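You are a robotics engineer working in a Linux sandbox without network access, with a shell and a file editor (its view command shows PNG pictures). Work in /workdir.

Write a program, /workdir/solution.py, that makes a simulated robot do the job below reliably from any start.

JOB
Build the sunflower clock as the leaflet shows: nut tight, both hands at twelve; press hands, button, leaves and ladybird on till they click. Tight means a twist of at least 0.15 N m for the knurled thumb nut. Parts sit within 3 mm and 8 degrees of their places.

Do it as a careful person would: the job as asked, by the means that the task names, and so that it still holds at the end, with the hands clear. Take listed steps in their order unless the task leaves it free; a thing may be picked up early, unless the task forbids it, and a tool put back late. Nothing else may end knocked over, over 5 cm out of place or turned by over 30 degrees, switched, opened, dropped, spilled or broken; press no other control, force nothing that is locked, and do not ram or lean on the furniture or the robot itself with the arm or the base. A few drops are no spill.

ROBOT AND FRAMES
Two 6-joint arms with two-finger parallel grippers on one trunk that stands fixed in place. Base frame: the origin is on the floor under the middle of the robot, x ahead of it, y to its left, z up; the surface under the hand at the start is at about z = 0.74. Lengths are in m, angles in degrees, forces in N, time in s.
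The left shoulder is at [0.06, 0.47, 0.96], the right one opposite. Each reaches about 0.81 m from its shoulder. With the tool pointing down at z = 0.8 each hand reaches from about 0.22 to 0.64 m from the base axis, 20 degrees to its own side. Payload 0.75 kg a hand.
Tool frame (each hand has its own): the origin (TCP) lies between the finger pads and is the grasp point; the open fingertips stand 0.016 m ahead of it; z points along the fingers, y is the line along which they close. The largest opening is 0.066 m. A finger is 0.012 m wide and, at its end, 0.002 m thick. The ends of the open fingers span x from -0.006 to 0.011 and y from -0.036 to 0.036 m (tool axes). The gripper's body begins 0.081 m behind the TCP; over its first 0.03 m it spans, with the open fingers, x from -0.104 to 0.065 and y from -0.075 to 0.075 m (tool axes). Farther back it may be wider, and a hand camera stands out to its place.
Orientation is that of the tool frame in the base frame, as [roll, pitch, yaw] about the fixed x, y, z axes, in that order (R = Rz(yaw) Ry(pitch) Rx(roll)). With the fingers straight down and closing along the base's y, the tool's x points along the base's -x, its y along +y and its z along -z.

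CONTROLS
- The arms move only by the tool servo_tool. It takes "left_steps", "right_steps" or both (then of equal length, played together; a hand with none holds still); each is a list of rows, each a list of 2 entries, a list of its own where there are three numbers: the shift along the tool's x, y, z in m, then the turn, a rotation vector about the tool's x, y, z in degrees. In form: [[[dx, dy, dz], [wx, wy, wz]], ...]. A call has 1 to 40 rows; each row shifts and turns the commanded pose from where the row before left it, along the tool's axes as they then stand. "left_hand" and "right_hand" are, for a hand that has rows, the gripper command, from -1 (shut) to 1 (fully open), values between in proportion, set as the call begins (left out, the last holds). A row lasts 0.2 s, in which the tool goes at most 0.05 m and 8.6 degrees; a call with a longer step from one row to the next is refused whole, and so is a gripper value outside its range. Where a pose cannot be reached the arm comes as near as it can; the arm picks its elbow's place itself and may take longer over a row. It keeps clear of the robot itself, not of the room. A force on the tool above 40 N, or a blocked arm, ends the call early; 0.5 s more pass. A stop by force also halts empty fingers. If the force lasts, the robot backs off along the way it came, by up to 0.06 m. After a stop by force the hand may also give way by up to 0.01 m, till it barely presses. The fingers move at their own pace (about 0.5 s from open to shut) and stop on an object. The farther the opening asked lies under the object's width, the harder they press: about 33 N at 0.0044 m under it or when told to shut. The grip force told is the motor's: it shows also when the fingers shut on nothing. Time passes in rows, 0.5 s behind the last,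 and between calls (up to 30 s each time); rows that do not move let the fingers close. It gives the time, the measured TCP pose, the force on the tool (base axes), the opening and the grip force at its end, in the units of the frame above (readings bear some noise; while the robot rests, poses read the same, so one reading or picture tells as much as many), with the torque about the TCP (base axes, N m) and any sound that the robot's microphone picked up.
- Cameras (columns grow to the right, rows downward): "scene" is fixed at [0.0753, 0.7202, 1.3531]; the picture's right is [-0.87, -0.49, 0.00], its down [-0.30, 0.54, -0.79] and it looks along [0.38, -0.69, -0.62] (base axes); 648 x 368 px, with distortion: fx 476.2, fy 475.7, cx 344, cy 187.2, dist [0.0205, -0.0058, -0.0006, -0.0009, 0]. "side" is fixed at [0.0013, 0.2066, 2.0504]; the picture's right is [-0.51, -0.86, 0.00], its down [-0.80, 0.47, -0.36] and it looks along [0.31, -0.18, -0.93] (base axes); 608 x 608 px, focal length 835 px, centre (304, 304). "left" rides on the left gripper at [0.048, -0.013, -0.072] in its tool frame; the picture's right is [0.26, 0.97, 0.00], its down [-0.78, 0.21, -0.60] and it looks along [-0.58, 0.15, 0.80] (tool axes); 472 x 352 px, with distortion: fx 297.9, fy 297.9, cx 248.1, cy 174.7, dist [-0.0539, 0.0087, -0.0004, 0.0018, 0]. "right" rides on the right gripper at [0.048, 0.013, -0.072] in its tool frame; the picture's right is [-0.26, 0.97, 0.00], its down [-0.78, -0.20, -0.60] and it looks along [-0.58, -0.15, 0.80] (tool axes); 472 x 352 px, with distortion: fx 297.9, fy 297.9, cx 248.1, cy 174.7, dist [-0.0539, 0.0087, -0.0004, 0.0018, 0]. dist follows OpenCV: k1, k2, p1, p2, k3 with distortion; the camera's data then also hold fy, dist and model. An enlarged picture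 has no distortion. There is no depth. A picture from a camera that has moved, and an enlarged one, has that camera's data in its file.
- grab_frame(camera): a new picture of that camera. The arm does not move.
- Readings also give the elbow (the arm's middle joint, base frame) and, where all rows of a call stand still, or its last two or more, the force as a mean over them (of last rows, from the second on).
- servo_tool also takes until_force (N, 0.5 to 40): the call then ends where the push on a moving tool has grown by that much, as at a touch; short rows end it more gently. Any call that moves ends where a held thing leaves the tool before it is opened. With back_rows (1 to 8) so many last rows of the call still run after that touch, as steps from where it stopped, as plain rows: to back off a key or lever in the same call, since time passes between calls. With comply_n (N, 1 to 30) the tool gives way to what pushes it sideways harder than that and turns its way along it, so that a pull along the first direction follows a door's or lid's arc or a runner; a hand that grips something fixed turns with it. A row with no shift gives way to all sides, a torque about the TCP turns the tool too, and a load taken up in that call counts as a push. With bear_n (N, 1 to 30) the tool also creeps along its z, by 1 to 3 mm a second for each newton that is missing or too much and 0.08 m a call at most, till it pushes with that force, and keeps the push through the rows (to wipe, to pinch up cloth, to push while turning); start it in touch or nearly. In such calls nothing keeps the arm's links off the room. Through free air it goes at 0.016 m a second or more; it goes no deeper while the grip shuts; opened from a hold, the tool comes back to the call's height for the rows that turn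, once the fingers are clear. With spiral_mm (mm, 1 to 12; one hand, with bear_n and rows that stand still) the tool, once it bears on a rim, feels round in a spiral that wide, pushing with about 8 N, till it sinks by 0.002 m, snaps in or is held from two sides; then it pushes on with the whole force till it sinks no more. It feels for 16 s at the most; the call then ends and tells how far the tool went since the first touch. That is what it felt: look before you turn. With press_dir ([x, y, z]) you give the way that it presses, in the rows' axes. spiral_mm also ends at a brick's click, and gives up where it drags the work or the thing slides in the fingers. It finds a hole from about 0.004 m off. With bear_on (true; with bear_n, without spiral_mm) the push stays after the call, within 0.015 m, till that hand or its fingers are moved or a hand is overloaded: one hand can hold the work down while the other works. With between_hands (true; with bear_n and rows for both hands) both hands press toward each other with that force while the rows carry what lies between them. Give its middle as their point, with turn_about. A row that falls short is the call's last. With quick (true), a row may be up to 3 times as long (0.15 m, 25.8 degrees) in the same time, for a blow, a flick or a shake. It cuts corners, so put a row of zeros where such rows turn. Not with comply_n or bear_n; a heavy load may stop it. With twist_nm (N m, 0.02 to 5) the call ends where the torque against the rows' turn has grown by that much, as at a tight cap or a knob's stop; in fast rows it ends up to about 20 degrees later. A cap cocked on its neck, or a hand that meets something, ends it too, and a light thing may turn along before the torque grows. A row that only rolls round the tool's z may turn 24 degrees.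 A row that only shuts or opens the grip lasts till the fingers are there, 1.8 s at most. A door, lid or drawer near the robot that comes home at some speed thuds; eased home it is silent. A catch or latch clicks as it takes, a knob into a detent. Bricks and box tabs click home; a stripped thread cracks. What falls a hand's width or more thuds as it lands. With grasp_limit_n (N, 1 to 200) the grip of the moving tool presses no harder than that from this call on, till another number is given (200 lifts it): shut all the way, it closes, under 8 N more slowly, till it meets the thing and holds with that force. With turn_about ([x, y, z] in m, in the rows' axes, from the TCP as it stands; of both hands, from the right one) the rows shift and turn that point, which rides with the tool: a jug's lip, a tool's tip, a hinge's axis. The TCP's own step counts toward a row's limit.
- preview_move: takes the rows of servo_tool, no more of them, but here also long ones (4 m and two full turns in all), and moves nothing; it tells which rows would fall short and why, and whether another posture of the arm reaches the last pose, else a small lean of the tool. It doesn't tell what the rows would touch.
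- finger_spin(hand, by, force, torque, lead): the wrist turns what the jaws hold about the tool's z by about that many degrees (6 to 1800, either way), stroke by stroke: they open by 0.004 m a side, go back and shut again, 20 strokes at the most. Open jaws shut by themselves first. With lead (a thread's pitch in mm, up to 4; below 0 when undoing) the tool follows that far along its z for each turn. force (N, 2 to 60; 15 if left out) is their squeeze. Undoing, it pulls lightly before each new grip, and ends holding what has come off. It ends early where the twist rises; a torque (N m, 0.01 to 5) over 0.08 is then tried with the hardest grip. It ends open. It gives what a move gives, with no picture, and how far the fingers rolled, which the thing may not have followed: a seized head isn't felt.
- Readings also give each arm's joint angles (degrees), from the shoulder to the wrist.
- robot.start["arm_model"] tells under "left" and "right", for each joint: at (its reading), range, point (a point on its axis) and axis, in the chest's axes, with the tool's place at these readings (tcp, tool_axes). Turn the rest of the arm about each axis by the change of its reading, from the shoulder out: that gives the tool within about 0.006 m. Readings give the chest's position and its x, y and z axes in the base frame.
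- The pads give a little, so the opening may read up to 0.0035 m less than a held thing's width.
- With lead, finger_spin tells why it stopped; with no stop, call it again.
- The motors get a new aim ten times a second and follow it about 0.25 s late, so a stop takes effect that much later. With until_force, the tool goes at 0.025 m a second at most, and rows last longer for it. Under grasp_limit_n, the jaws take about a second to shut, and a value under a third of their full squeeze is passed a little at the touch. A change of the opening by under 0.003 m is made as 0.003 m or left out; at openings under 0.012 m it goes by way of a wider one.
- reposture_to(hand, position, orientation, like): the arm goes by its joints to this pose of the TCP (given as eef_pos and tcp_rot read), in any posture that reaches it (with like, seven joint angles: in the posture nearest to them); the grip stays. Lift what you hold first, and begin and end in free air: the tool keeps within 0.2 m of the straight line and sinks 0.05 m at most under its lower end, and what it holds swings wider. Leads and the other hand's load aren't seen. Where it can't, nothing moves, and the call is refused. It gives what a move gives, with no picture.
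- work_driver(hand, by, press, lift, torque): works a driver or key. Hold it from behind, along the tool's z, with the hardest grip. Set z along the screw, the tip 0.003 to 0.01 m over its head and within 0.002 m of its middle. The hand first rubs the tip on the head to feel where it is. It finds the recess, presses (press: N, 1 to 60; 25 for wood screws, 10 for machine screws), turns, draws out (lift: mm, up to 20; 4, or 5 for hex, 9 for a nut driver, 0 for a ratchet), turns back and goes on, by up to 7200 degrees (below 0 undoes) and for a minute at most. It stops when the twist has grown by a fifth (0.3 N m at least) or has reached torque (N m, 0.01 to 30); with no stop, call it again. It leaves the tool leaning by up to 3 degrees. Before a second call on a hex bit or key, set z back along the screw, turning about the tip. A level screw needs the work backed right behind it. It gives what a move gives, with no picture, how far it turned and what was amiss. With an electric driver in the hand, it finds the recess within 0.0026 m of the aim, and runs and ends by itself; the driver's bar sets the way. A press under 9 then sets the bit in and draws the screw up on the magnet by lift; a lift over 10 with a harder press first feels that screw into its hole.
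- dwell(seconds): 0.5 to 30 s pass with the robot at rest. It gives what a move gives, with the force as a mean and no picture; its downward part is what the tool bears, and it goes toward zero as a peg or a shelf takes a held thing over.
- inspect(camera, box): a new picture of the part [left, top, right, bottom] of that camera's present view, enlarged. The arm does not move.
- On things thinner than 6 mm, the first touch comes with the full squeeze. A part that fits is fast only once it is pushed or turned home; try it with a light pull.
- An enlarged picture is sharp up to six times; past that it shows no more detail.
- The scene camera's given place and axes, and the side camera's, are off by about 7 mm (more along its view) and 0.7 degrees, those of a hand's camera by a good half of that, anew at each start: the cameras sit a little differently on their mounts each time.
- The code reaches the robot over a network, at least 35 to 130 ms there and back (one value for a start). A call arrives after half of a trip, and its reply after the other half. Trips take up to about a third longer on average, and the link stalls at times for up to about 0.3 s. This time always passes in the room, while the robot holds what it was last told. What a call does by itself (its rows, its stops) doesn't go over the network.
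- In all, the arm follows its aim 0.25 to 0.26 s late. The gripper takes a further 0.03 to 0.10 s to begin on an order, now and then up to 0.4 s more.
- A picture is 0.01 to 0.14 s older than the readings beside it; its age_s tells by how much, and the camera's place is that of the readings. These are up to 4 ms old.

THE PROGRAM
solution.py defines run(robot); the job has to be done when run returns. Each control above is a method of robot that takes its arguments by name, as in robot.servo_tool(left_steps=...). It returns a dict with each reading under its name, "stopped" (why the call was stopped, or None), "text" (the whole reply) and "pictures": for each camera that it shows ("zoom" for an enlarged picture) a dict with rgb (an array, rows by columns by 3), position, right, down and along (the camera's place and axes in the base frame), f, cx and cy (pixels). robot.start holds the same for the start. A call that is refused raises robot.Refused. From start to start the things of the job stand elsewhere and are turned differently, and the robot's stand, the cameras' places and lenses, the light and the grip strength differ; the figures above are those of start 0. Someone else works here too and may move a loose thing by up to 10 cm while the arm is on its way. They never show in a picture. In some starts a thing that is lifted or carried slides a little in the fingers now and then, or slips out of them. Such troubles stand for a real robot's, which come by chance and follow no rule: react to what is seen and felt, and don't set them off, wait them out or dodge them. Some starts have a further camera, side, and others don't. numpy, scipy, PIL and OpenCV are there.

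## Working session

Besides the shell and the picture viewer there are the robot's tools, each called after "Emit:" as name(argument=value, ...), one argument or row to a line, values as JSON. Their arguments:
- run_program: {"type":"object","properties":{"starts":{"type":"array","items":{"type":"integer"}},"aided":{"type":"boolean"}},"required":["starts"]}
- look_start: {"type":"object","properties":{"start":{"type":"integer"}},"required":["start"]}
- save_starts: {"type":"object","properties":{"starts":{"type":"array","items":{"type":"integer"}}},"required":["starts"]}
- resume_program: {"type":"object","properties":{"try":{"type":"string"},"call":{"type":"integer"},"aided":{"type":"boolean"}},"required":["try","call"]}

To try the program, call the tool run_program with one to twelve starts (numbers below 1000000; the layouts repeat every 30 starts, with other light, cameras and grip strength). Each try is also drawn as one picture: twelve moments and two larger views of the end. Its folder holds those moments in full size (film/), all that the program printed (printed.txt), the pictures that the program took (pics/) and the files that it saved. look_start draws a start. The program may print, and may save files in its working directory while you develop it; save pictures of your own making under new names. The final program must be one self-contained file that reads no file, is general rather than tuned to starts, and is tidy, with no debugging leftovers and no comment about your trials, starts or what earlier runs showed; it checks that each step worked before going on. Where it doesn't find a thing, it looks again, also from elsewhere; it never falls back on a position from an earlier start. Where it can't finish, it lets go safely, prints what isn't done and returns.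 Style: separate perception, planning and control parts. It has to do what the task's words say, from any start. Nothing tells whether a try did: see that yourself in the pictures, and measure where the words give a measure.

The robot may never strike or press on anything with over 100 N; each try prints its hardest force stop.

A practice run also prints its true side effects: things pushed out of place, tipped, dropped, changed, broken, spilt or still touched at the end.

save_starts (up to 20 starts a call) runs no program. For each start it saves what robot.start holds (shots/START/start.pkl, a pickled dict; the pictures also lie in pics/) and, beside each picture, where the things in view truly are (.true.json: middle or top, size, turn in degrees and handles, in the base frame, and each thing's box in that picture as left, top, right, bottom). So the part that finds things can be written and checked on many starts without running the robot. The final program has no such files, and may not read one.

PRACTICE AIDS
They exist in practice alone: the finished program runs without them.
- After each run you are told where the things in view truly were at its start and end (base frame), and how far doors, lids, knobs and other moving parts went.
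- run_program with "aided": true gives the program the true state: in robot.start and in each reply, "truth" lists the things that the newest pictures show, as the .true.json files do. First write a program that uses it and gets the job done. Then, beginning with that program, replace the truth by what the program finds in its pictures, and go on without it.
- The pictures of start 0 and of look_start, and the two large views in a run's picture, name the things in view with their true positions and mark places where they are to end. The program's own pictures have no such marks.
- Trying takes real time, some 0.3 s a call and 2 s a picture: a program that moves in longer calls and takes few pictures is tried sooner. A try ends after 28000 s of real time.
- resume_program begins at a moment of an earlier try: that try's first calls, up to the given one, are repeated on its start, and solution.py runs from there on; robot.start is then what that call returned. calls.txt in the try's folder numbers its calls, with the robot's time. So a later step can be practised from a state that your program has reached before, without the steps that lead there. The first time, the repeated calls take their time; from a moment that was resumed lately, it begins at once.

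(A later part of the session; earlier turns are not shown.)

```bash
cd /workdir; cat src/00_head* src/10_kit*
```

```text
"""Builds the sunflower clock with two arms.

The file has five parts: geometry, the kit's shapes, perception, planning and
control. Lengths are in metres and angles in radians unless a name says mm or
the value is passed through np.radians.
"""
import functools
import itertools
from dataclasses import dataclass, replace

import cv2
import numpy as np
from scipy.spatial import ConvexHull
from scipy.spatial.transform import Rotation

MM = 1e-3
DEG = np.pi / 180
TABLE_Z = 0.74
UP = np.array([0.0, 0.0, 1.0])
HANGING = np.diag([1.0, -1.0, -1.0, 1.0])


# =============================================================================
# Geometry
# =============================================================================

def pose_of(position=(0, 0, 0), rotation=np.eye(3)):
    pose = np.eye(4)
    pose[:3, :3], pose[:3, 3] = rotation, position
    return pose


def turn(vector):
    return cv2.Rodrigues(np.asarray(vector, float))[0]


def turn_vector(rotation):
    return Rotation.from_matrix(rotation[:3, :3]).as_rotvec()


def nearest_rotation(matrix):
    left, _, right = np.linalg.svd(matrix)
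    return left @ right


def flat_pose(x, y, z=0.0, yaw=0.0):
    return pose_of((x, y, z), turn(UP * yaw))


def inverse(pose):
    return pose_of(-pose[:3, :3].T @ pose[:3, 3], pose[:3, :3].T)


def apply(pose, points):
    return np.asarray(points) @ pose[:3, :3].T + pose[:3, 3]


def nudge(pose, step):
    """The pose shifted and turned along its own axes."""
    return pose @ pose_of(step[:3], turn(step[3:]))


def step_between(first, second):
    """The inverse of nudge."""
    relative = inverse(first) @ second
    return np.r_[relative[:3, 3], turn_vector(relative)]


def shifted(pose, shift):
    return pose_of(pose[:3, 3] + shift, pose[:3, :3])


def yaw_of(pose):
    return np.arctan2(pose[1, 0] - pose[0, 1], pose[0, 0] + pose[1, 1])


def tilt_of(pose):
    return np.arccos(np.clip(pose[2, 2], -1, 1))


def wrap(angle, period=2 * np.pi):
    return (angle + period / 2) % period - period / 2


def heading(angle):
    return np.array([np.cos(angle), np.sin(angle), 0.0])


def bearing_of(vector):
    return np.arctan2(vector[1], vector[0])


def norm(vectors):
    return np.linalg.norm(vectors, axis=-1)


def unit(vectors):
    return vectors / np.maximum(norm(vectors), 1e-12)[..., None]


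def circle(radius, sides=48, phase=0.0):
    angles = phase + np.arange(sides) * 2 * np.pi / sides
    return radius * np.c_[np.cos(angles), np.sin(angles)]


class Prism:
    """A flat shape of even thickness: an outline and holes, all counter-clockwise, in mm."""
    CELL = 0.1 * MM

    def __init__(self, outline, holes, bottom, top):
        self.loops = [np.asarray(outline, float) * MM] + [np.asarray(h, float)[::-1] * MM for h in holes]
        self.bottom, self.top = bottom * MM, top * MM
        self.corner = self.loops[0].min(0) - MM
        self.raster = None

    def hull_points(self):
        return np.vstack([np.c_[self.loops[0], np.full(len(self.loops[0]), z)] for z in (self.bottom, self.top)])

    def edges(self, eye, spacing):
        """Points and tangents on the edges that show from the eye."""
        points, tangents = [], []
        for loop in self.loops:
            sides = np.roll(loop, -1, 0) - loop
            ends = np.cumsum(norm(sides))
            count = max(int(ends[-1] / spacing), 8)
            along = (np.arange(count) + 0.5) * ends[-1] / count
            side = np.searchsorted(ends, along)
            ways = unit(sides)
            flat = loop[side] + sides[side] - ways[side] * (ends[side] - along)[:, None]
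            facing = ways[:, 1] * (eye[0] - loop[:, 0]) - ways[:, 0] * (eye[1] - loop[:, 1]) > 0
            for z, open_face in ((self.top, eye[2] > self.top), (self.bottom, eye[2] < self.bottom)):
                shown = facing[side] | open_face
                points.append(np.c_[flat, np.full(count, z)][shown])
                tangents.append(np.c_[ways[side], np.zeros(count)][shown])
            before = np.roll(ways, 1, 0)
            convex = before[:, 0] * ways[:, 1] - before[:, 1] * ways[:, 0] > 0
            for corner in loop[convex & (facing != np.roll(facing, 1))]:
                slant = norm(eye[:2] - corner) / norm(eye - np.r_[corner, self.top])
                rungs = int((self.top - self.bottom) * slant / spacing)
                heights = self.bottom + (np.arange(rungs) + 0.5) / max(rungs, 1) * (self.top - self.bottom)
                points.append(np.c_[np.tile(corner, (rungs, 1)), heights])
                tangents.append(np.tile(UP, (rungs, 1)))
        return np.vstack(points), np.vstack(tangents)

    def contains(self, points):
        if self.raster is None:
            size = np.ceil((self.loops[0].max(0) + MM - self.corner) / self.CELL).astype(int)
            raster = np.zeros(size[::-1], np.uint8)
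            cv2.fillPoly(raster, [np.int32((loop - self.corner) / self.CELL) for loop in self.loops], 1)
            self.raster = cv2.erode(raster, np.ones((3, 3), np.uint8)).astype(bool)
        cells = np.clip(((points[..., :2] - self.corner) / self.CELL).astype(int), 0,
                        np.array(self.raster.shape[::-1]) - 1)
        return self.raster[cells[..., 1], cells[..., 0]]

    def hides(self, points, eye):
        return hides_within(self, points, eye, 14)


class Lathe:
    """An upright turned shape: (radius, height) pairs from the bottom up, in mm."""

    def __init__(self, profile, centre=(0, 0), creases=()):
        self.profile = np.asarray(profile, float) * MM
        self.centre = np.r_[centre, 0.0] * MM
        self.creases = creases
        self.bottom, self.top = self.profile[0, 1], self.profile[-1, 1]

    def hull_points(self):
        return np.vstack([np.c_[circle(r, 16), np.full(16, z)] for r, z in self.profile]) + self.centre

    def edges(self, eye, spacing):
        """Points and tangents on the outline, and on the marked creases, as seen from the eye."""
        eye = eye - self.centre
        bearing, away = np.arctan2(eye[1], eye[0]), np.hypot(*eye[:2])
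        rise = np.diff(self.profile, axis=0)
        normals = np.vstack([[0, -1], unit(np.c_[rise[:, 1], -rise[:, 0]]), [0, 1]])
        points, tangents = [], []
        for index, (radius, z) in enumerate(self.profile):
            count = max(int(2 * np.pi * radius / spacing), 6)
            angles = bearing + (np.arange(count) + 0.5) * 2 * np.pi / count
            below, above = (n[0] * (away * np.cos(angles - bearing) - radius) + n[1] * (eye[2] - z) > 0
                            for n in normals[index:index + 2])
            angles = angles[(below | above) if index in self.creases else (below != above)]
            points.append(np.c_[radius * np.cos(angles), radius * np.sin(angles), np.full(len(angles), z)])
            tangents.append(np.c_[-np.sin(angles), np.cos(angles), np.zeros(len(angles))])
        for (radius, z), (wider, higher), (out, up) in zip(self.profile, rise, normals[1:]):
            limb = (radius - up / max(out, 1e-9) * (eye[2] - z)) / max(away, 1e-9)
            if abs(limb) >= 1:
                continue
            for angle in (bearing - np.arccos(limb), bearing + np.arccos(limb)):
                start, way = radius * heading(angle) + z * UP, wider * heading(angle) + higher * UP
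                count = int(norm(np.cross(way, unit(eye - start))) / spacing + 0.5)
                points.append(start + np.outer((np.arange(count) + 0.5) / max(count, 1), way))
                tangents.append(np.tile(unit(way), (count, 1)))
        return np.vstack(points) + self.centre, np.vstack(tangents)

    def contains(self, points):
        radius = np.interp(points[..., 2], self.profile[:, 1], self.profile[:, 0])
        return norm(points[..., :2] - self.centre[:2]) < radius - 0.08 * MM

    def hides(self, points, eye):
        return hides_within(self, points, eye, 24)


def hides_within(solid, points, eye, probes):
    """Whether the lines from the points to the eye pass through an upright solid."""
    rays = eye - points
    climb = np.where(np.abs(rays[:, 2]) < 1e-9, 1e-9, rays[:, 2])
    enter, leave = np.sort(np.clip(np.c_[solid.bottom - points[:, 2], solid.top - points[:, 2]]
                                   / climb[:, None], 0, 1), axis=1).T
    shares = enter[:, None] + np.outer(leave - enter, np.linspace(0.02, 0.98, probes))
    return solid.contains(points[:, None] + shares[..., None] * rays[:, None]).any(1) & (leave - enter > 1e-5)


class Block:
    """A convex shape given by its corners in mm. Among the cut corners, where it goes on, it has no edges."""

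    def __init__(self, corners, cut=()):
        self.corners = np.array([*corners, *cut], float) * MM
        hull = ConvexHull(self.corners)
        self.planes = hull.equations
        ridges = [(face, other, *np.delete(hull.simplices[face], k))
                  for face, others in enumerate(hull.neighbors) for k, other in enumerate(others) if face < other]
        self.ridges = [ridge for ridge in ridges if min(ridge[2:]) < len(corners)]

    def hull_points(self):
        return self.corners

    def edges(self, eye, spacing):
        """Points and tangents on the outline as seen from the eye."""
        facing = self.planes @ np.r_[eye, 1] > 0
        points, tangents = [np.zeros((0, 3))], [np.zeros((0, 3))]
        for face, other, first, second in self.ridges:
            if facing[face] != facing[other]:
                start, way = self.corners[first], self.corners[second] - self.corners[first]
                count = int(norm(np.cross(way, unit(eye - start))) / spacing + 0.5)
                points.append(start + np.outer((np.arange(count) + 0.5) / max(count, 1), way))
                tangents.append(np.tile(unit(way), (count, 1)))
        return np.vstack(points), np.vstack(tangents)

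    def distance(self, points):
        return (points @ self.planes[:, :3].T + self.planes[:, 3]).max(1)

    def hides(self, points, eye):
        outside = points @ self.planes[:, :3].T + self.planes[:, 3] + 0.03 * MM
        rate = (eye - points) @ self.planes[:, :3].T
        crossing = -outside / np.where(np.abs(rate) < 1e-12, 1e-12, rate)
        return (np.where(rate < 0, crossing, 0).max(1).clip(0) < np.where(rate >= 0, crossing, 1).min(1).clip(None, 1))


# =============================================================================
# The kit and the gripper (sizes in mm)
# =============================================================================

def turned(points, degrees):
    return np.asarray(points, float) @ turn(UP * degrees * DEG)[:2, :2].T


def arc(radius, start, end, count):
    angles = np.linspace(start, end, count)
    return radius * np.c_[np.cos(angles), np.sin(angles)]


def mirrored(half):
    """A petal or leaf along x from its upper edge, which starts at the tip."""
    return [(u, -v) for u, v in half[:0:-1]] + half


def house(half_width, eaves, ridge, top, bottom):
    return [(-half_width, bottom), (half_width, bottom), (half_width, eaves),
            (ridge, top), (-ridge, top), (-half_width, eaves)]


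def petal_ring(petal, phase):
    outline = np.vstack([turned(petal, phase + 30 * k) for k in range(12)])
    return [Prism(outline, [house(14.8, 5.3, 5.35, 15.8, -12.8)], 0, 10.55)]


def washer(radius, hole, thickness):
    return [Prism(circle(radius), [circle(hole, 24)], 0, thickness)]


def knurled_washer():
    teeth = circle(1, 48) * np.tile([13.4, 12.4], 24)[:, None]
    return [Prism(teeth, [circle(4.53, 24)], 0, 9.6)]


def clock_hand(length, hole):
    neck = np.arcsin(4.5 / 8.92)
    arrow = [(4.5, length - 16.9), (7.5, length - 15), (0, length), (-7.5, length - 15), (-4.5, length - 16.9)]
    return [Prism([*arrow, *arc(8.92, np.pi / 2 + neck, 2.5 * np.pi - neck, 32)], [circle(hole, 24)], 0, 8.95)]


def leaf_pair():
    leaf = mirrored([(69.1, 0), (61.5, 5.8), (54, 10.1), (45, 13.9), (34, 15.9), (23, 14.1), (15.5, 10.5), (8.5, 4.6)])
    return washer(10.45, 3.66, 11.6) + [Prism(turned(leaf, angle), [], 0, 11.6) for angle in (10, 190)]


def stalk_shape():
    neck = np.arcsin(15 / 46.8)
    plate = [(-15, -160), (15, -160), *arc(46.8, neck - np.pi / 2, 1.5 * np.pi - neck, 64)]
    shaft = [[(3.85, 41.3), (3.85, 64)], [(2.67, 64), (2.67, 77.8)], [(1.93, 77.8), (1.93, 88.2)],
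             [(1.3, 88.2), (1.3, 92.9), (0.8, 94.4)]]
    return ([Prism(plate, [], 0, 21.5), Prism(house(14, 5, 5.8, 14.07, -12), [], 21.5, 41.3)]
            + [Lathe(profile) for profile in shaft]
            + [Lathe([(2.93, 21.5), (2.93, 28.8), (1.44, 30.8)], (0, y)) for y in (-112, -144)])


@dataclass(frozen=True)
class Pinch:
    """Where the fingertips take a part: their middle, the bearing of the tool's x axis, and the part's width there."""
    x: float
    y: float
    z: float
    bearing: float
    width: float
    cost: float = 0.0


@dataclass(eq=False)
class Kind:
    """A part of the kit. Its frame has its origin at the foot of its hole and, once built in, the stalk's axes."""
    name: str
    colours: tuple
    solids: list
    period: int             # the turn in degrees after which it looks the same; 0 if it is round
    pinches: list
    seat: tuple = ()        # where its origin ends on the stalk
    gates: tuple = ()       # on its way down: the height of each tip or shoulder, and how well it must be centred there
    clicks: bool = False
    lookalikes: tuple = ()  # other poses in which its outline is nearly the same

    def skin(self):
        """Points spread over its upper side."""
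        hull = np.vstack([solid.hull_points() for solid in self.solids])
        spacing = max(2 * MM, np.ptp(hull[:, :2], axis=0).max() / 40)
        axes = [np.arange(low + spacing / 2, high, spacing) for low, high in zip(hull.min(0)[:2], hull.max(0)[:2])]
        heights = np.arange(0.5 * MM, 0.05, 0.5 * MM)
        grid = np.stack(np.meshgrid(*axes, heights), -1).reshape(-1, len(heights), 3)
        filled = np.any([s.contains(grid) & (heights > s.bottom) & (heights < s.top) for s in self.solids], axis=0)
        return np.c_[grid[:, 0, :2], (filled * heights).max(1) + 0.7 * MM][filled.any(1)]

    def rim(self):
        """Its skin, and points all along its upper edges."""
        edges = [solid.edges(np.array([0.3, 0, 1.0]), 3 * MM)[0] for solid in self.solids]
        return np.vstack([self.skin[::2], *edges])

    def seat_pose(self):
        return pose_of(np.array(self.seat) * MM)


def rim_pinches(width):
    return [Pinch(0, 0, 1.5, bearing, width) for bearing in range(0, 360, 15)]


def hub_pinches(axis, width):
    return [Pinch(0, 0, 1.5, bearing, width) for bearing in (axis, axis + 180)]


def petal_pinches(phase, radius, width):
    """Across each pair of neighbouring petals, where their outer edges run parallel."""
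    return [Pinch(*turned((radius, 0), bearing), 1.5, bearing, width) for bearing in range(phase, 360, 30)]


PETAL_TURNS = tuple(flat_pose(0, 0, 0, angle * DEG) for angle in range(30, 360, 30))

STALK = Kind('stalk', ('green',), stalk_shape(), 360,
             [Pinch(0, y, 5, bearing, 30, -y / 40) for y in (-72, -90) for bearing in (90, 270)]
             + [Pinch(0, -3, 25, bearing, 28, 3) for bearing in (90, 270)]
             + [Pinch(0, 1, 25, bearing, 26, 3) for bearing in (0, 180)])
RING = Kind('large petal ring', ('orange',),
            petal_ring(mirrored([(81.9, 0), (72.8, 7.4), (60.7, 11.7), (49.3, 12.4), (38.4, 9.6)]), 15),
            360, petal_pinches(0, 66, 53), (0, 0, 22), ((94.4, 5), (43, 1.0)), lookalikes=PETAL_TURNS)
DIAL = Kind('numbered petal ring', ('yellow',),
            petal_ring(mirrored([(73.9, 0), (65.75, 7.5), (54.8, 11.65), (46, 12.3)])[:-1], 0),
            360, petal_pinches(15, 60.5, 50), (0, 0, 33), ((94.4, 5), (43, 1.0)), lookalikes=PETAL_TURNS)
DISC = Kind('seed disc', ('brown',), washer(27.9, 4.68, 11.6), 0, rim_pinches(56), (0, 0, 44),
            ((94.4, 2), (77.8, 1.5), (64, 0.8)))
NUT = Kind('thumb nut', ('ochre', 'white', 'yellow'), knurled_washer(), 0, rim_pinches(26), (0, 0, 56),
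           ((94.4, 2), (77.8, 1.5), (64, 0.7)))
HOUR = Kind('hour hand', ('red',), clock_hand(40.9, 3.02), 360, hub_pinches(90, 18), (0, 0, 66),
            ((94.4, 1.2), (88.2, 0.9), (77.8, 0.5)),
            clicks=True, lookalikes=(flat_pose(0, 32 * MM, 0, np.pi),))
MINUTE = Kind('minute hand', ('blue',), clock_hand(63.9, 2.31), 360, hub_pinches(90, 18), (0, 0, 78),
              ((94.4, 0.9), (88.2, 0.5)),
              clicks=True, lookalikes=(flat_pose(0, 55 * MM, 0, np.pi),))
BUTTON = Kind('button', ('ochre', 'yellow'), [Lathe([(7.47, 0), (7.47, 8.3), (5.7, 11.5), (2.8, 13.5), (0.2, 14)])],
              0, rim_pinches(15), (0, 0, 88), ((94.4, 0.5),), clicks=True)
LEAVES = Kind('leaves', ('green',), leaf_pair(), 180, hub_pinches(10, 21), (0, -112, 22), ((30.8, 0.9),), clicks=True)
LADYBIRD = Kind('ladybird', ('red',), [Lathe([(11.6, 0), (11.6, 9.3), (10.15, 13.4), (6.7, 16.5), (0.2, 17.6)])],
                0, rim_pinches(23), (0, -144, 22), ((30.8, 0.9),), clicks=True)
STEPS = (RING, DIAL, DISC, NUT, HOUR, MINUTE, BUTTON, LEAVES, LADYBIRD)
KIT = (STALK, *STEPS)

FULL_OPENING = 66 * MM
FINGERTIPS = np.array([4.0, 0.0, 15.0]) * MM


def box_corners(xs, ys, zs):
    return list(itertools.product(xs, ys, zs))


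def finger_shape(side):
    """The blade of the finger on that side of the tool's y, with the inner face of its tip at y = 0."""
    return Block(box_corners((-0.8, 9.1), (-0.1 * side, 1.55 * side), (14,)),
                 box_corners((-14.2, 16.8), (3.5 * side, 17.9 * side), (-24,)))


def finger_root(side):
    return Block([], box_corners((-14.2, 16.8), (3.5 * side, 17.9 * side), (-24,))
                 + box_corners((-28, 27), (5 * side, 24 * side), (-62,)))


PALM = Block([], box_corners((-104, 30), (-75, 75), (-81, -130)))
CAMERA_HOUSING = Block([], box_corners((34, 66), (-28, 28), (-68, -110)))
```

```bash
cd /workdir; cat src/20_track* src/22_colour*
```

```text
# =============================================================================
# Perception: fitting shapes to the edges in pictures
# =============================================================================

class Frame:
    """A pose relative to a parent frame."""

    def __init__(self, local, parent=None):
        self.local, self.parent = local, parent

    def world(self):
        return self.local if self.parent is None else self.parent.world() @ self.local

    def chain(self):
        return [self] + (self.parent.chain() if self.parent else [])

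    def attach(self, parent):
        """Makes the frame ride on another one, or on none, from where it is."""
        self.local = self.world() if parent is None else inverse(parent.world()) @ self.world()
        self.parent = parent


class Body:
    """Solids that ride on a frame."""

    def __init__(self, solids, frame):
        self.solids, self.frame = solids, frame
        self.hull = np.vstack([solid.hull_points() for solid in solids])
        self.middle = (self.hull.min(0) + self.hull.max(0)) / 2
        self.radius = norm(self.hull - self.middle).max()

    def world_hull(self):
        return apply(self.frame.world(), self.hull)

    def hides(self, points, eye):
        """Which of the world points the body hides from the eye."""
        to_body = inverse(self.frame.world())
        points, eye = apply(to_body, points), apply(to_body, eye)
        near = np.flatnonzero(norm(np.cross(unit(points - eye), self.middle - eye)) < self.radius)
        result = np.zeros(len(points), bool)
        if len(near):
            result[near] = np.any([solid.hides(points[near], eye) for solid in self.solids], axis=0)
        return result


def balance(normals):
    """Weights, summing to one, under which edges of a rare direction count as much as those of a common one."""
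    weights = (normals @ np.linalg.inv(normals.T @ normals + 15 * np.eye(2)) * normals).sum(1)
    return weights / max(weights.sum(), 1e-9)


def hidden(points, eye, bodies):
    return np.any([body.hides(points, eye) for body in bodies], axis=0)


class View:
    """An enlarged picture, which has no distortion, and the frame of the camera that took it."""

    def __init__(self, picture, frame):
        self.rgb = np.asarray(picture['rgb'])
        self.image = cv2.GaussianBlur(self.rgb.astype(np.float32), (0, 0), 0.7)
        self.focal = float(picture['f'])
        self.centre = np.array([picture['cx'], picture['cy']], float) - 0.5
        self.size = np.array(self.rgb.shape[1::-1])
        self.frame = frame
        self.fields = {}

    def eye(self):
        return self.frame.world()[:3, 3]

    def project(self, points):
        local = apply(inverse(self.frame.world()), points)
        return self.centre + self.focal * local[..., :2] / np.maximum(local[..., 2:], 1e-3)

    def inside(self, pixels, margin=0):
        return ((pixels >= margin) & (pixels <= self.size - 1 - margin)).all(-1)

    def scale_at(self, point):
        """Pixels per metre."""
        return self.focal / max(norm(point - self.eye()), 0.03)

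    def sample(self, pixels):
        pixels = np.ascontiguousarray(pixels, np.float32)
        return cv2.remap(self.image, pixels[..., 0], pixels[..., 1], cv2.INTER_LINEAR, borderMode=cv2.BORDER_REPLICATE)

    def edge_fields(self, shrink, border):
        """For eight directions, how clearly each pixel of the shrunk picture lies on an edge across that direction."""
        if (shrink, border) not in self.fields:
            image = cv2.resize(self.image, None, fx=1 / shrink, fy=1 / shrink, interpolation=cv2.INTER_AREA)
            image = cv2.GaussianBlur(image, (0, 0), 0.8)
            dx, dy = (cv2.Sobel(image, cv2.CV_32F, a, 1 - a, scale=1 / 8) for a in (1, 0))
            xx, xy, yy = (dx * dx).sum(2), (dx * dy).sum(2), (dy * dy).sum(2)
            fields = []
            for angle in np.arange(8) * np.pi / 8:
                across = np.cos(angle) ** 2 * xx + np.sin(2 * angle) * xy + np.sin(angle) ** 2 * yy
                field = across / (xx + yy + 1) * np.sqrt(np.maximum(across, 0) / (xx + yy + 150))
                fields.append(np.pad(np.float32(field), border))
            self.fields[shrink, border] = fields
        return self.fields[shrink, border]

    def best_place(self, pixels, normals, reach, zoom, spin):
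        """The points as they lie best on edges, when shifted by up to reach pixels, zoomed and spun by up to that much."""
        shrink = max(1.5, round(reach / 18, 1))
        span = int(np.ceil(reach / shrink))
        fields = self.edge_fields(shrink, 2 * span)
        every = max(1, len(pixels) // 120)
        angles, weights = np.arctan2(normals[::every, 1], normals[::every, 0]), balance(normals)[::every]
        bins = np.round(angles / np.pi * len(fields)).astype(int) % len(fields)
        middle = pixels.mean(0)
        spokes = (pixels - middle) @ [1, 1j]
        pitch = 2.5 * shrink / np.abs(spokes).max()
        grid = np.arange(-span, span + 1) / span
        nearness = 1 - 0.1 * (grid[:, None] ** 2 + grid ** 2)
        trials = []
        for a, b in itertools.product(*(np.linspace(-1, 1, 2 * n + 1) if n else [0] for n in
                                        (min(round(zoom / pitch), 5), min(round(spin / pitch), 5)))):
            moved = spokes * np.exp(a * zoom + 1j * b * spin)
            moved = middle + np.c_[moved.real, moved.imag]
            cells = np.round((moved[::every] + 0.5) / shrink - 0.5).astype(int) + span
            cells = np.clip(cells, 0, np.array(fields[0].shape[::-1]) - 2 * span - 1)
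            windows = np.array([fields[k][y:y + 2 * span + 1, x:x + 2 * span + 1] for k, (x, y) in zip(bins, cells)])
            total = nearness * np.tensordot(np.float32(weights), windows, 1)
            y, x = np.unravel_index(total.argmax(), total.shape)
            trials.append((total.max() * (1 - 0.05 * (a * a + b * b)), moved + (np.array([x, y]) - span) * shrink))
        return max(trials, key=lambda trial: trial[0])[1]


class Outline:
    """The edge points of one body that one view shows, and where the picture has them."""
    SPACING = 4.0
    MIN_CONTRAST = 3.5

    def __init__(self, view, body, hiders):
        self.view, self.body = view, body
        pose, eye = body.frame.world(), view.eye()
        self.scale = view.scale_at(apply(pose, body.middle))
        spacing = max(self.SPACING / self.scale, 0.3 * MM)
        edges = [solid.edges(apply(inverse(pose), eye), spacing) for solid in body.solids]
        points, tangents = (np.vstack(e) for e in zip(*edges))
        world = apply(pose, points)
        self.kept = np.flatnonzero(view.inside(view.project(world), 3))
        self.kept = self.kept[~hidden(world[self.kept], eye, hiders)]
        self.points, self.tangents = points[self.kept], tangents[self.kept]
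        self.targets = self.normals = self.found = None

    def projected(self):
        pose = self.body.frame.world()
        pixels = self.view.project(apply(pose, self.points))
        ways = unit(self.view.project(apply(pose, self.points + 1e-4 * self.tangents)) - pixels)
        return pixels, ways[:, ::-1] * [1, -1]

    def search(self, reach):
        """Looks along each normal, so many pixels far, for the nearest clear edge that runs the right way."""
        pixels, self.normals = self.projected()
        offsets = np.arange(-np.ceil(reach) - 2, np.ceil(reach) + 2.1, 0.5)
        lines = pixels[:, None] + offsets[None, :, None] * self.normals[:, None]
        sideways = 1.2 * (self.normals[:, ::-1] * [1, -1])[:, None]
        left, middle, right = (self.view.sample(lines + k * sideways) for k in (-1, 0, 1))
        profile = (left + middle + right) / 3
        across = norm(profile[:, 4:] - profile[:, :-4]) / 2
        lengthwise = norm(right - left)[:, 2:-2] / 2.4
        offsets = offsets[2:-2]
        before, peak, after = across[:, :-2], across[:, 1:-1], across[:, 2:]
        good = (peak >= before) & (peak > after) & (peak > self.MIN_CONTRAST) & (lengthwise[:, 1:-1] < 0.6 * peak + 1)
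        merit = good * np.sqrt(np.minimum(peak, 30)) * np.exp(-(offsets[1:-1] / reach) ** 2)
        rows, best = np.arange(len(pixels)), merit.argmax(1)
        before, peak, after = before[rows, best], peak[rows, best], after[rows, best]
        offset = offsets[1:-1][best] + 0.25 * (before - after) / np.minimum(before - 2 * peak + after, -1e-6)
        self.found = merit[rows, best] > 0
        self.targets = pixels + np.where(self.found, offset, 0)[:, None] * self.normals

    def residuals(self):
        pixels = self.view.project(apply(self.body.frame.world(), self.points))
        return ((self.targets - pixels) * self.normals).sum(1)

    def jacobians(self, free):
        """For each free frame, how far a step of it moves the points along their normals, in pixels."""
        camera = self.view.frame.world()
        world = apply(self.body.frame.world(), self.points)
        local = apply(inverse(camera), world)
        depth = local[:, 2:]
        pull = np.c_[self.normals, -(self.normals * local[:, :2]).sum(1, keepdims=True) / depth]
        pull = pull * self.view.focal / depth @ camera[:3, :3].T
        on_body, on_camera = self.body.frame.chain(), self.view.frame.chain()
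        for frame in on_body + on_camera:
            sign = (frame in on_body) - (frame in on_camera)
            if sign and frame in free:
                pose = frame.world()
                yield frame, sign * np.c_[pull @ pose[:3, :3], np.cross(world - pose[:3, 3], pull) @ pose[:3, :3]]

    def noise(self):
        """How far off, in pixels, a rightly matched point may lie."""
        return np.hypot(0.5, 0.05 * MM * self.scale)

    def matches(self):
        return self.found & (np.abs(self.residuals()) < 2 * self.noise())


class Fit:
    """Moves free frames until the edges of the tracked bodies lie on those in the views.

    The bodies come in groups that keep together. Each free frame has a slack: how far off it may be, in mm and
    degrees along its own axes.
    """

    def __init__(self, views, groups, hiders, slack):
        self.views, self.groups, self.hiders = views, groups, hiders
        self.priors = {frame: frame.local for frame in slack}
        self.slots = {frame: slice(6 * k, 6 * k + 6) for k, frame in enumerate(slack)}
        self.stiffness = np.concatenate([np.repeat([MM, DEG], 3) * slack[frame] for frame in slack]) ** -2.0
        self.outlines = []

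    def visible(self, views, bodies):
        outlines = [Outline(view, body, self.hiders) for view in views for body in bodies]
        return [outline for outline in outlines if len(outline.points) >= 6]

    def catch(self, reach, spin=4 * DEG):
        """Brings each group within a few pixels of where the views show it, from that far off."""
        caught, farthest = [], 0
        for view, group in itertools.product(self.views, self.groups):
            outlines = self.visible([view], group)
            if sum(len(outline.points) for outline in outlines) < 20:
                continue
            pixels, normals = (np.vstack(values) for values in zip(*(outline.projected() for outline in outlines)))
            reach_pixels = reach * outlines[0].scale
            targets = view.best_place(pixels, normals, reach_pixels, reach_pixels / view.focal, spin)
            farthest = max(farthest, norm(targets - pixels).max())
            for outline in outlines:
                count = len(outline.points)
                outline.normals, outline.found = outline.projected()[1], np.ones(count, bool)
                outline.targets, targets = targets[:count], targets[count:]
            caught += outlines
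        for softness in np.geomspace(farthest + 3, 3, 5):
            self.step(caught, softness)
        return self

    def refine(self, reaches=(10, 6, 3, 2)):
        """Searches for the edges, so many pixels far in each round, and closes in on them."""
        for reach in reaches:
            self.outlines = self.visible(self.views, sum(self.groups, []))
            for outline in self.outlines:
                outline.search(max(reach, 3 * outline.noise()))
            for softness in (reach / 2, reach / 3, reach / 4):
                self.step(self.outlines, softness)
        return self

    def solve(self, reach, spin=4 * DEG, starts=()):
        """Tries from where things are expected, then from other starts, till every view bears every group out.

        A start gives other poses to some frames. The best try stays.
        """
        tries = []
        plan = [({}, 0, 0.62), *((start, 0, 0.62) for start in starts), ({}, reach, 0.5), ({}, 2 * reach, 0)]
        for start, far, enough in plan:
            self.place({**self.priors, **start})
            if far:
                self.catch(far, spin)
            self.refine((9, 6, 3, 2))
            shares = self.shares() or [0]
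            poses = {frame: frame.local for frame in self.priors}
            tries.append((np.mean(shares) - 0.02 * bool(tries), min(shares), poses, self.outlines))
            _, worst, poses, outlines = max(tries, key=lambda attempt: attempt[0])
            if worst >= enough:
                break
        self.place(poses)
        self.outlines = outlines
        return self

    def step(self, outlines, softness):
        """One robust Gauss-Newton step."""
        normal = np.diag(self.stiffness)
        gradient = -self.stiffness * np.concatenate([step_between(p, frame.local) for frame, p in self.priors.items()])
        for outline in outlines:
            residuals = outline.residuals()
            spread = max(outline.noise(), softness)
            weights = outline.found / (1 + (residuals / (1.5 * spread)) ** 2) ** 2 / (2 * min(spread, 3)) ** 2
            rows = np.zeros((len(residuals), len(gradient)))
            for frame, block in outline.jacobians(self.slots):
                rows[:, self.slots[frame]] = block
            normal += rows.T @ (rows * weights[:, None])
            gradient += rows.T @ (weights * residuals)
        step = np.linalg.solve(normal, gradient)
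        for frame, slot in self.slots.items():
            frame.local = nudge(frame.local, step[slot])

    def support(self, group, view):
        """The share of the group's edge points that the view bears out, and their number."""
        outlines = [outline for outline in self.outlines if outline.body in group and outline.view is view]
        if not outlines:
            return 0.0, 0
        matches = np.concatenate([outline.matches() for outline in outlines])
        return matches @ balance(np.vstack([outline.normals for outline in outlines])), len(matches)

    def shares(self):
        supports = [self.support(group, view) for view, group in itertools.product(self.views, self.groups)]
        return [share for share, count in supports if count >= 30]

    def agreement(self, group):
        """How well the views bear the group out; little where they hardly show it."""
        shares, counts = np.array([self.support(group, view) for view in self.views]).T
        weights = np.minimum(counts, 100)
        return shares @ weights / max(weights.sum(), 20)

    def keep(self, least=0.5):
        """Whether the pictures bear out every group; if not, the frames go back to where they were."""
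        kept = all(self.agreement(group) >= least for group in self.groups)
        if not kept:
            self.place(self.priors)
        return kept

    @staticmethod
    def place(poses):
        for frame, pose in poses.items():
            frame.local = pose


# =============================================================================
# Perception: spotting parts by their colour
# =============================================================================

# Colours as multiples of the table's red, green and blue, which takes out the light and the camera's cast.
COLOURS = {
    'table': [(1, 1, 1), (0.6, 0.6, 0.6)],
    'dark': [(0.15, 0.15, 0.15)],
    'white': [(1.6, 1.75, 1.9)],
    'green': [(0.4, 0.88, 0.69)],
    'orange': [(1.48, 0.95, 0.47)],
    'yellow': [(1.47, 1.34, 0.45)],
    'brown': [(0.69, 0.55, 0.47), (0.45, 0.33, 0.3)],
    'ochre': [(1.14, 1.03, 0.66), (1.55, 1.55, 1.02)],
    'red': [(1.14, 0.4, 0.47)],
    'blue': [(0.34, 0.56, 1.38)],
    'slate': [(0.5, 0.7, 1.0)],
}
PLAIN = ('table', 'dark', 'white')

CELL = 1.5 * MM
MAP_CORNER, MAP_SHAPE = np.array([0.1, -0.5]), (760, 440)


def cells_of(points):
    """Rows and columns on the map of the table."""
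    cells = np.clip(np.round((points[..., :2] - MAP_CORNER) / CELL).astype(int), 0, np.array(MAP_SHAPE[::-1]) - 1)
    return cells[..., 1], cells[..., 0]


def look_up(table_map, points):
    return table_map[cells_of(points)]


def disc_mask(radius):
    return cv2.getStructuringElement(cv2.MORPH_ELLIPSE, (2 * round(radius / CELL) + 1,) * 2)


def colour_features(rgb):
    red, green, blue = np.moveaxis(np.log(np.asarray(rgb, np.float32) + 0.05), -1, 0)
    return np.stack([red - green, blue - green, 0.3 * green], -1)


def table_colour(view):
    """The commonest light colour that the view has where the kit lies."""
    points = [(x, y, TABLE_Z) for x in np.arange(0.28, 0.55, 0.01) for y in np.arange(-0.2, 0.35, 0.01)]
    pixels = view.project(np.array(points))
    colours = view.sample(pixels[view.inside(pixels)][None])[0]
    colours = colours[colours.min(1) > 50]
    features = colour_features(colours / 128)
    alike = norm(features[:, None] - features) < 0.06
    return np.median(colours[alike[alike.sum(1).argmax()]], axis=0)


class ColourView:
    """A view with a colour's name for each pixel."""

    def __init__(self, view, table):
        self.view = view
        names, samples = zip(*[(name, sample) for name in COLOURS for sample in COLOURS[name]])
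        features = colour_features(view.image / table)
        self.names = np.array(names)
        self.labels = np.argmin([((features - f) ** 2).sum(-1) for f in colour_features(samples)], axis=0)

    def mask(self, colours):
        return np.isin(self.names, colours)[self.labels].astype(np.uint8)

    def from_above(self, mask, height):
        """The mask on the map of the table, for things of that height."""
        to_camera = inverse(self.view.frame.world())
        plane = to_camera[:3] @ np.array([[CELL, 0, MAP_CORNER[0]], [0, CELL, MAP_CORNER[1]],
                                          [0, 0, TABLE_Z + height], [0, 0, 1]])
        lens = np.array([[self.view.focal, 0, self.view.centre[0]], [0, self.view.focal, self.view.centre[1]], [0, 0, 1]])
        top = cv2.warpPerspective(mask * np.float32(1), lens @ plane, MAP_SHAPE[::-1],
                                  flags=cv2.INTER_LINEAR | cv2.WARP_INVERSE_MAP)
        rows, columns = np.ogrid[:MAP_SHAPE[0], :MAP_SHAPE[1]]
        depth = plane[2, 0] * columns + plane[2, 1] * rows + plane[2, 2]
        return ((top > 0.5) & (depth > 0) & (depth < 0.65)).astype(np.uint8)

    def candidates(self, kind):
        """Poses on the table where the part's colour has about its shape, with their merit, the best first."""
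        top = self.from_above(self.mask(kind.colours), 0.8 * kind.solids[0].top)
        stencils = stencils_of(kind)
        reach = len(stencils[0][1]) // 2
        area = (stencils[0][1] > 0).sum()
        count, _, boxes, _ = cv2.connectedComponentsWithStats(cv2.dilate(top, disc_mask(CELL)))
        padded = np.pad(np.float32(top), 2 * reach)
        found = []
        for left, upper, width, height, size in boxes[1:]:
            if size > 0.45 * area:
                margin = reach // 3
                window = padded[upper + reach - margin:upper + height + 3 * reach + margin,
                                left + reach - margin:left + width + 3 * reach + margin]
                peaks = [(*cv2.minMaxLoc(cv2.matchTemplate(window, stencil, cv2.TM_CCORR))[1::2], yaw)
                         for yaw, stencil in stencils]
                merit, cell, yaw = max(peaks)
                place = MAP_CORNER + (np.add(cell, (left, upper)) - margin) * CELL
                found.append((merit, flat_pose(*place, TABLE_Z, yaw)))
        paper = cv2.blur(np.float32(self.from_above(self.mask(['white']), 0)), (35, 35))
        found = [item for item in found if item[0] > 0.35 and look_up(paper, item[1][:3, 3]) < 0.35]
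        return sorted(found, key=lambda item: -item[0])

    def share(self, body, colours, hiders):
        """How much of the body's visible top has one of the colours."""
        points = apply(body.frame.world(), body.kind.skin)
        pixels = self.view.project(points)
        shown = self.view.inside(pixels) & ~hidden(points, self.view.eye(), hiders)
        columns, rows = np.round(pixels[shown]).astype(int).T
        return self.mask(colours)[rows, columns].sum() / max(shown.sum(), 1)


@functools.lru_cache(maxsize=None)
def stencils_of(kind):
    """For some turns of the part, weights that count for its footprint and against what lies round it."""
    reach = int((norm(kind.skin[:, :2]).max() + 10 * MM) / CELL)
    grid = np.dstack([*np.meshgrid(*[np.arange(-reach, reach + 1) * CELL] * 2), np.full((2 * reach + 1,) * 2, MM)])
    period = 30 if len(kind.lookalikes) > 1 else kind.period
    stencils = []
    for yaw in np.arange(0, max(period, 1), min(10, max(period, 1) / 6 if period else 10)) * DEG:
        points = apply(flat_pose(0, 0, 0, -yaw), grid)
        inside = np.any([solid.contains(points) for solid in kind.solids], axis=0).astype(np.uint8)
        around = cv2.dilate(inside, disc_mask(8 * MM)) - cv2.dilate(inside, disc_mask(2 * MM))
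        stencils.append((yaw, np.float32(inside / inside.sum() - around / around.sum())))
    return stencils
```

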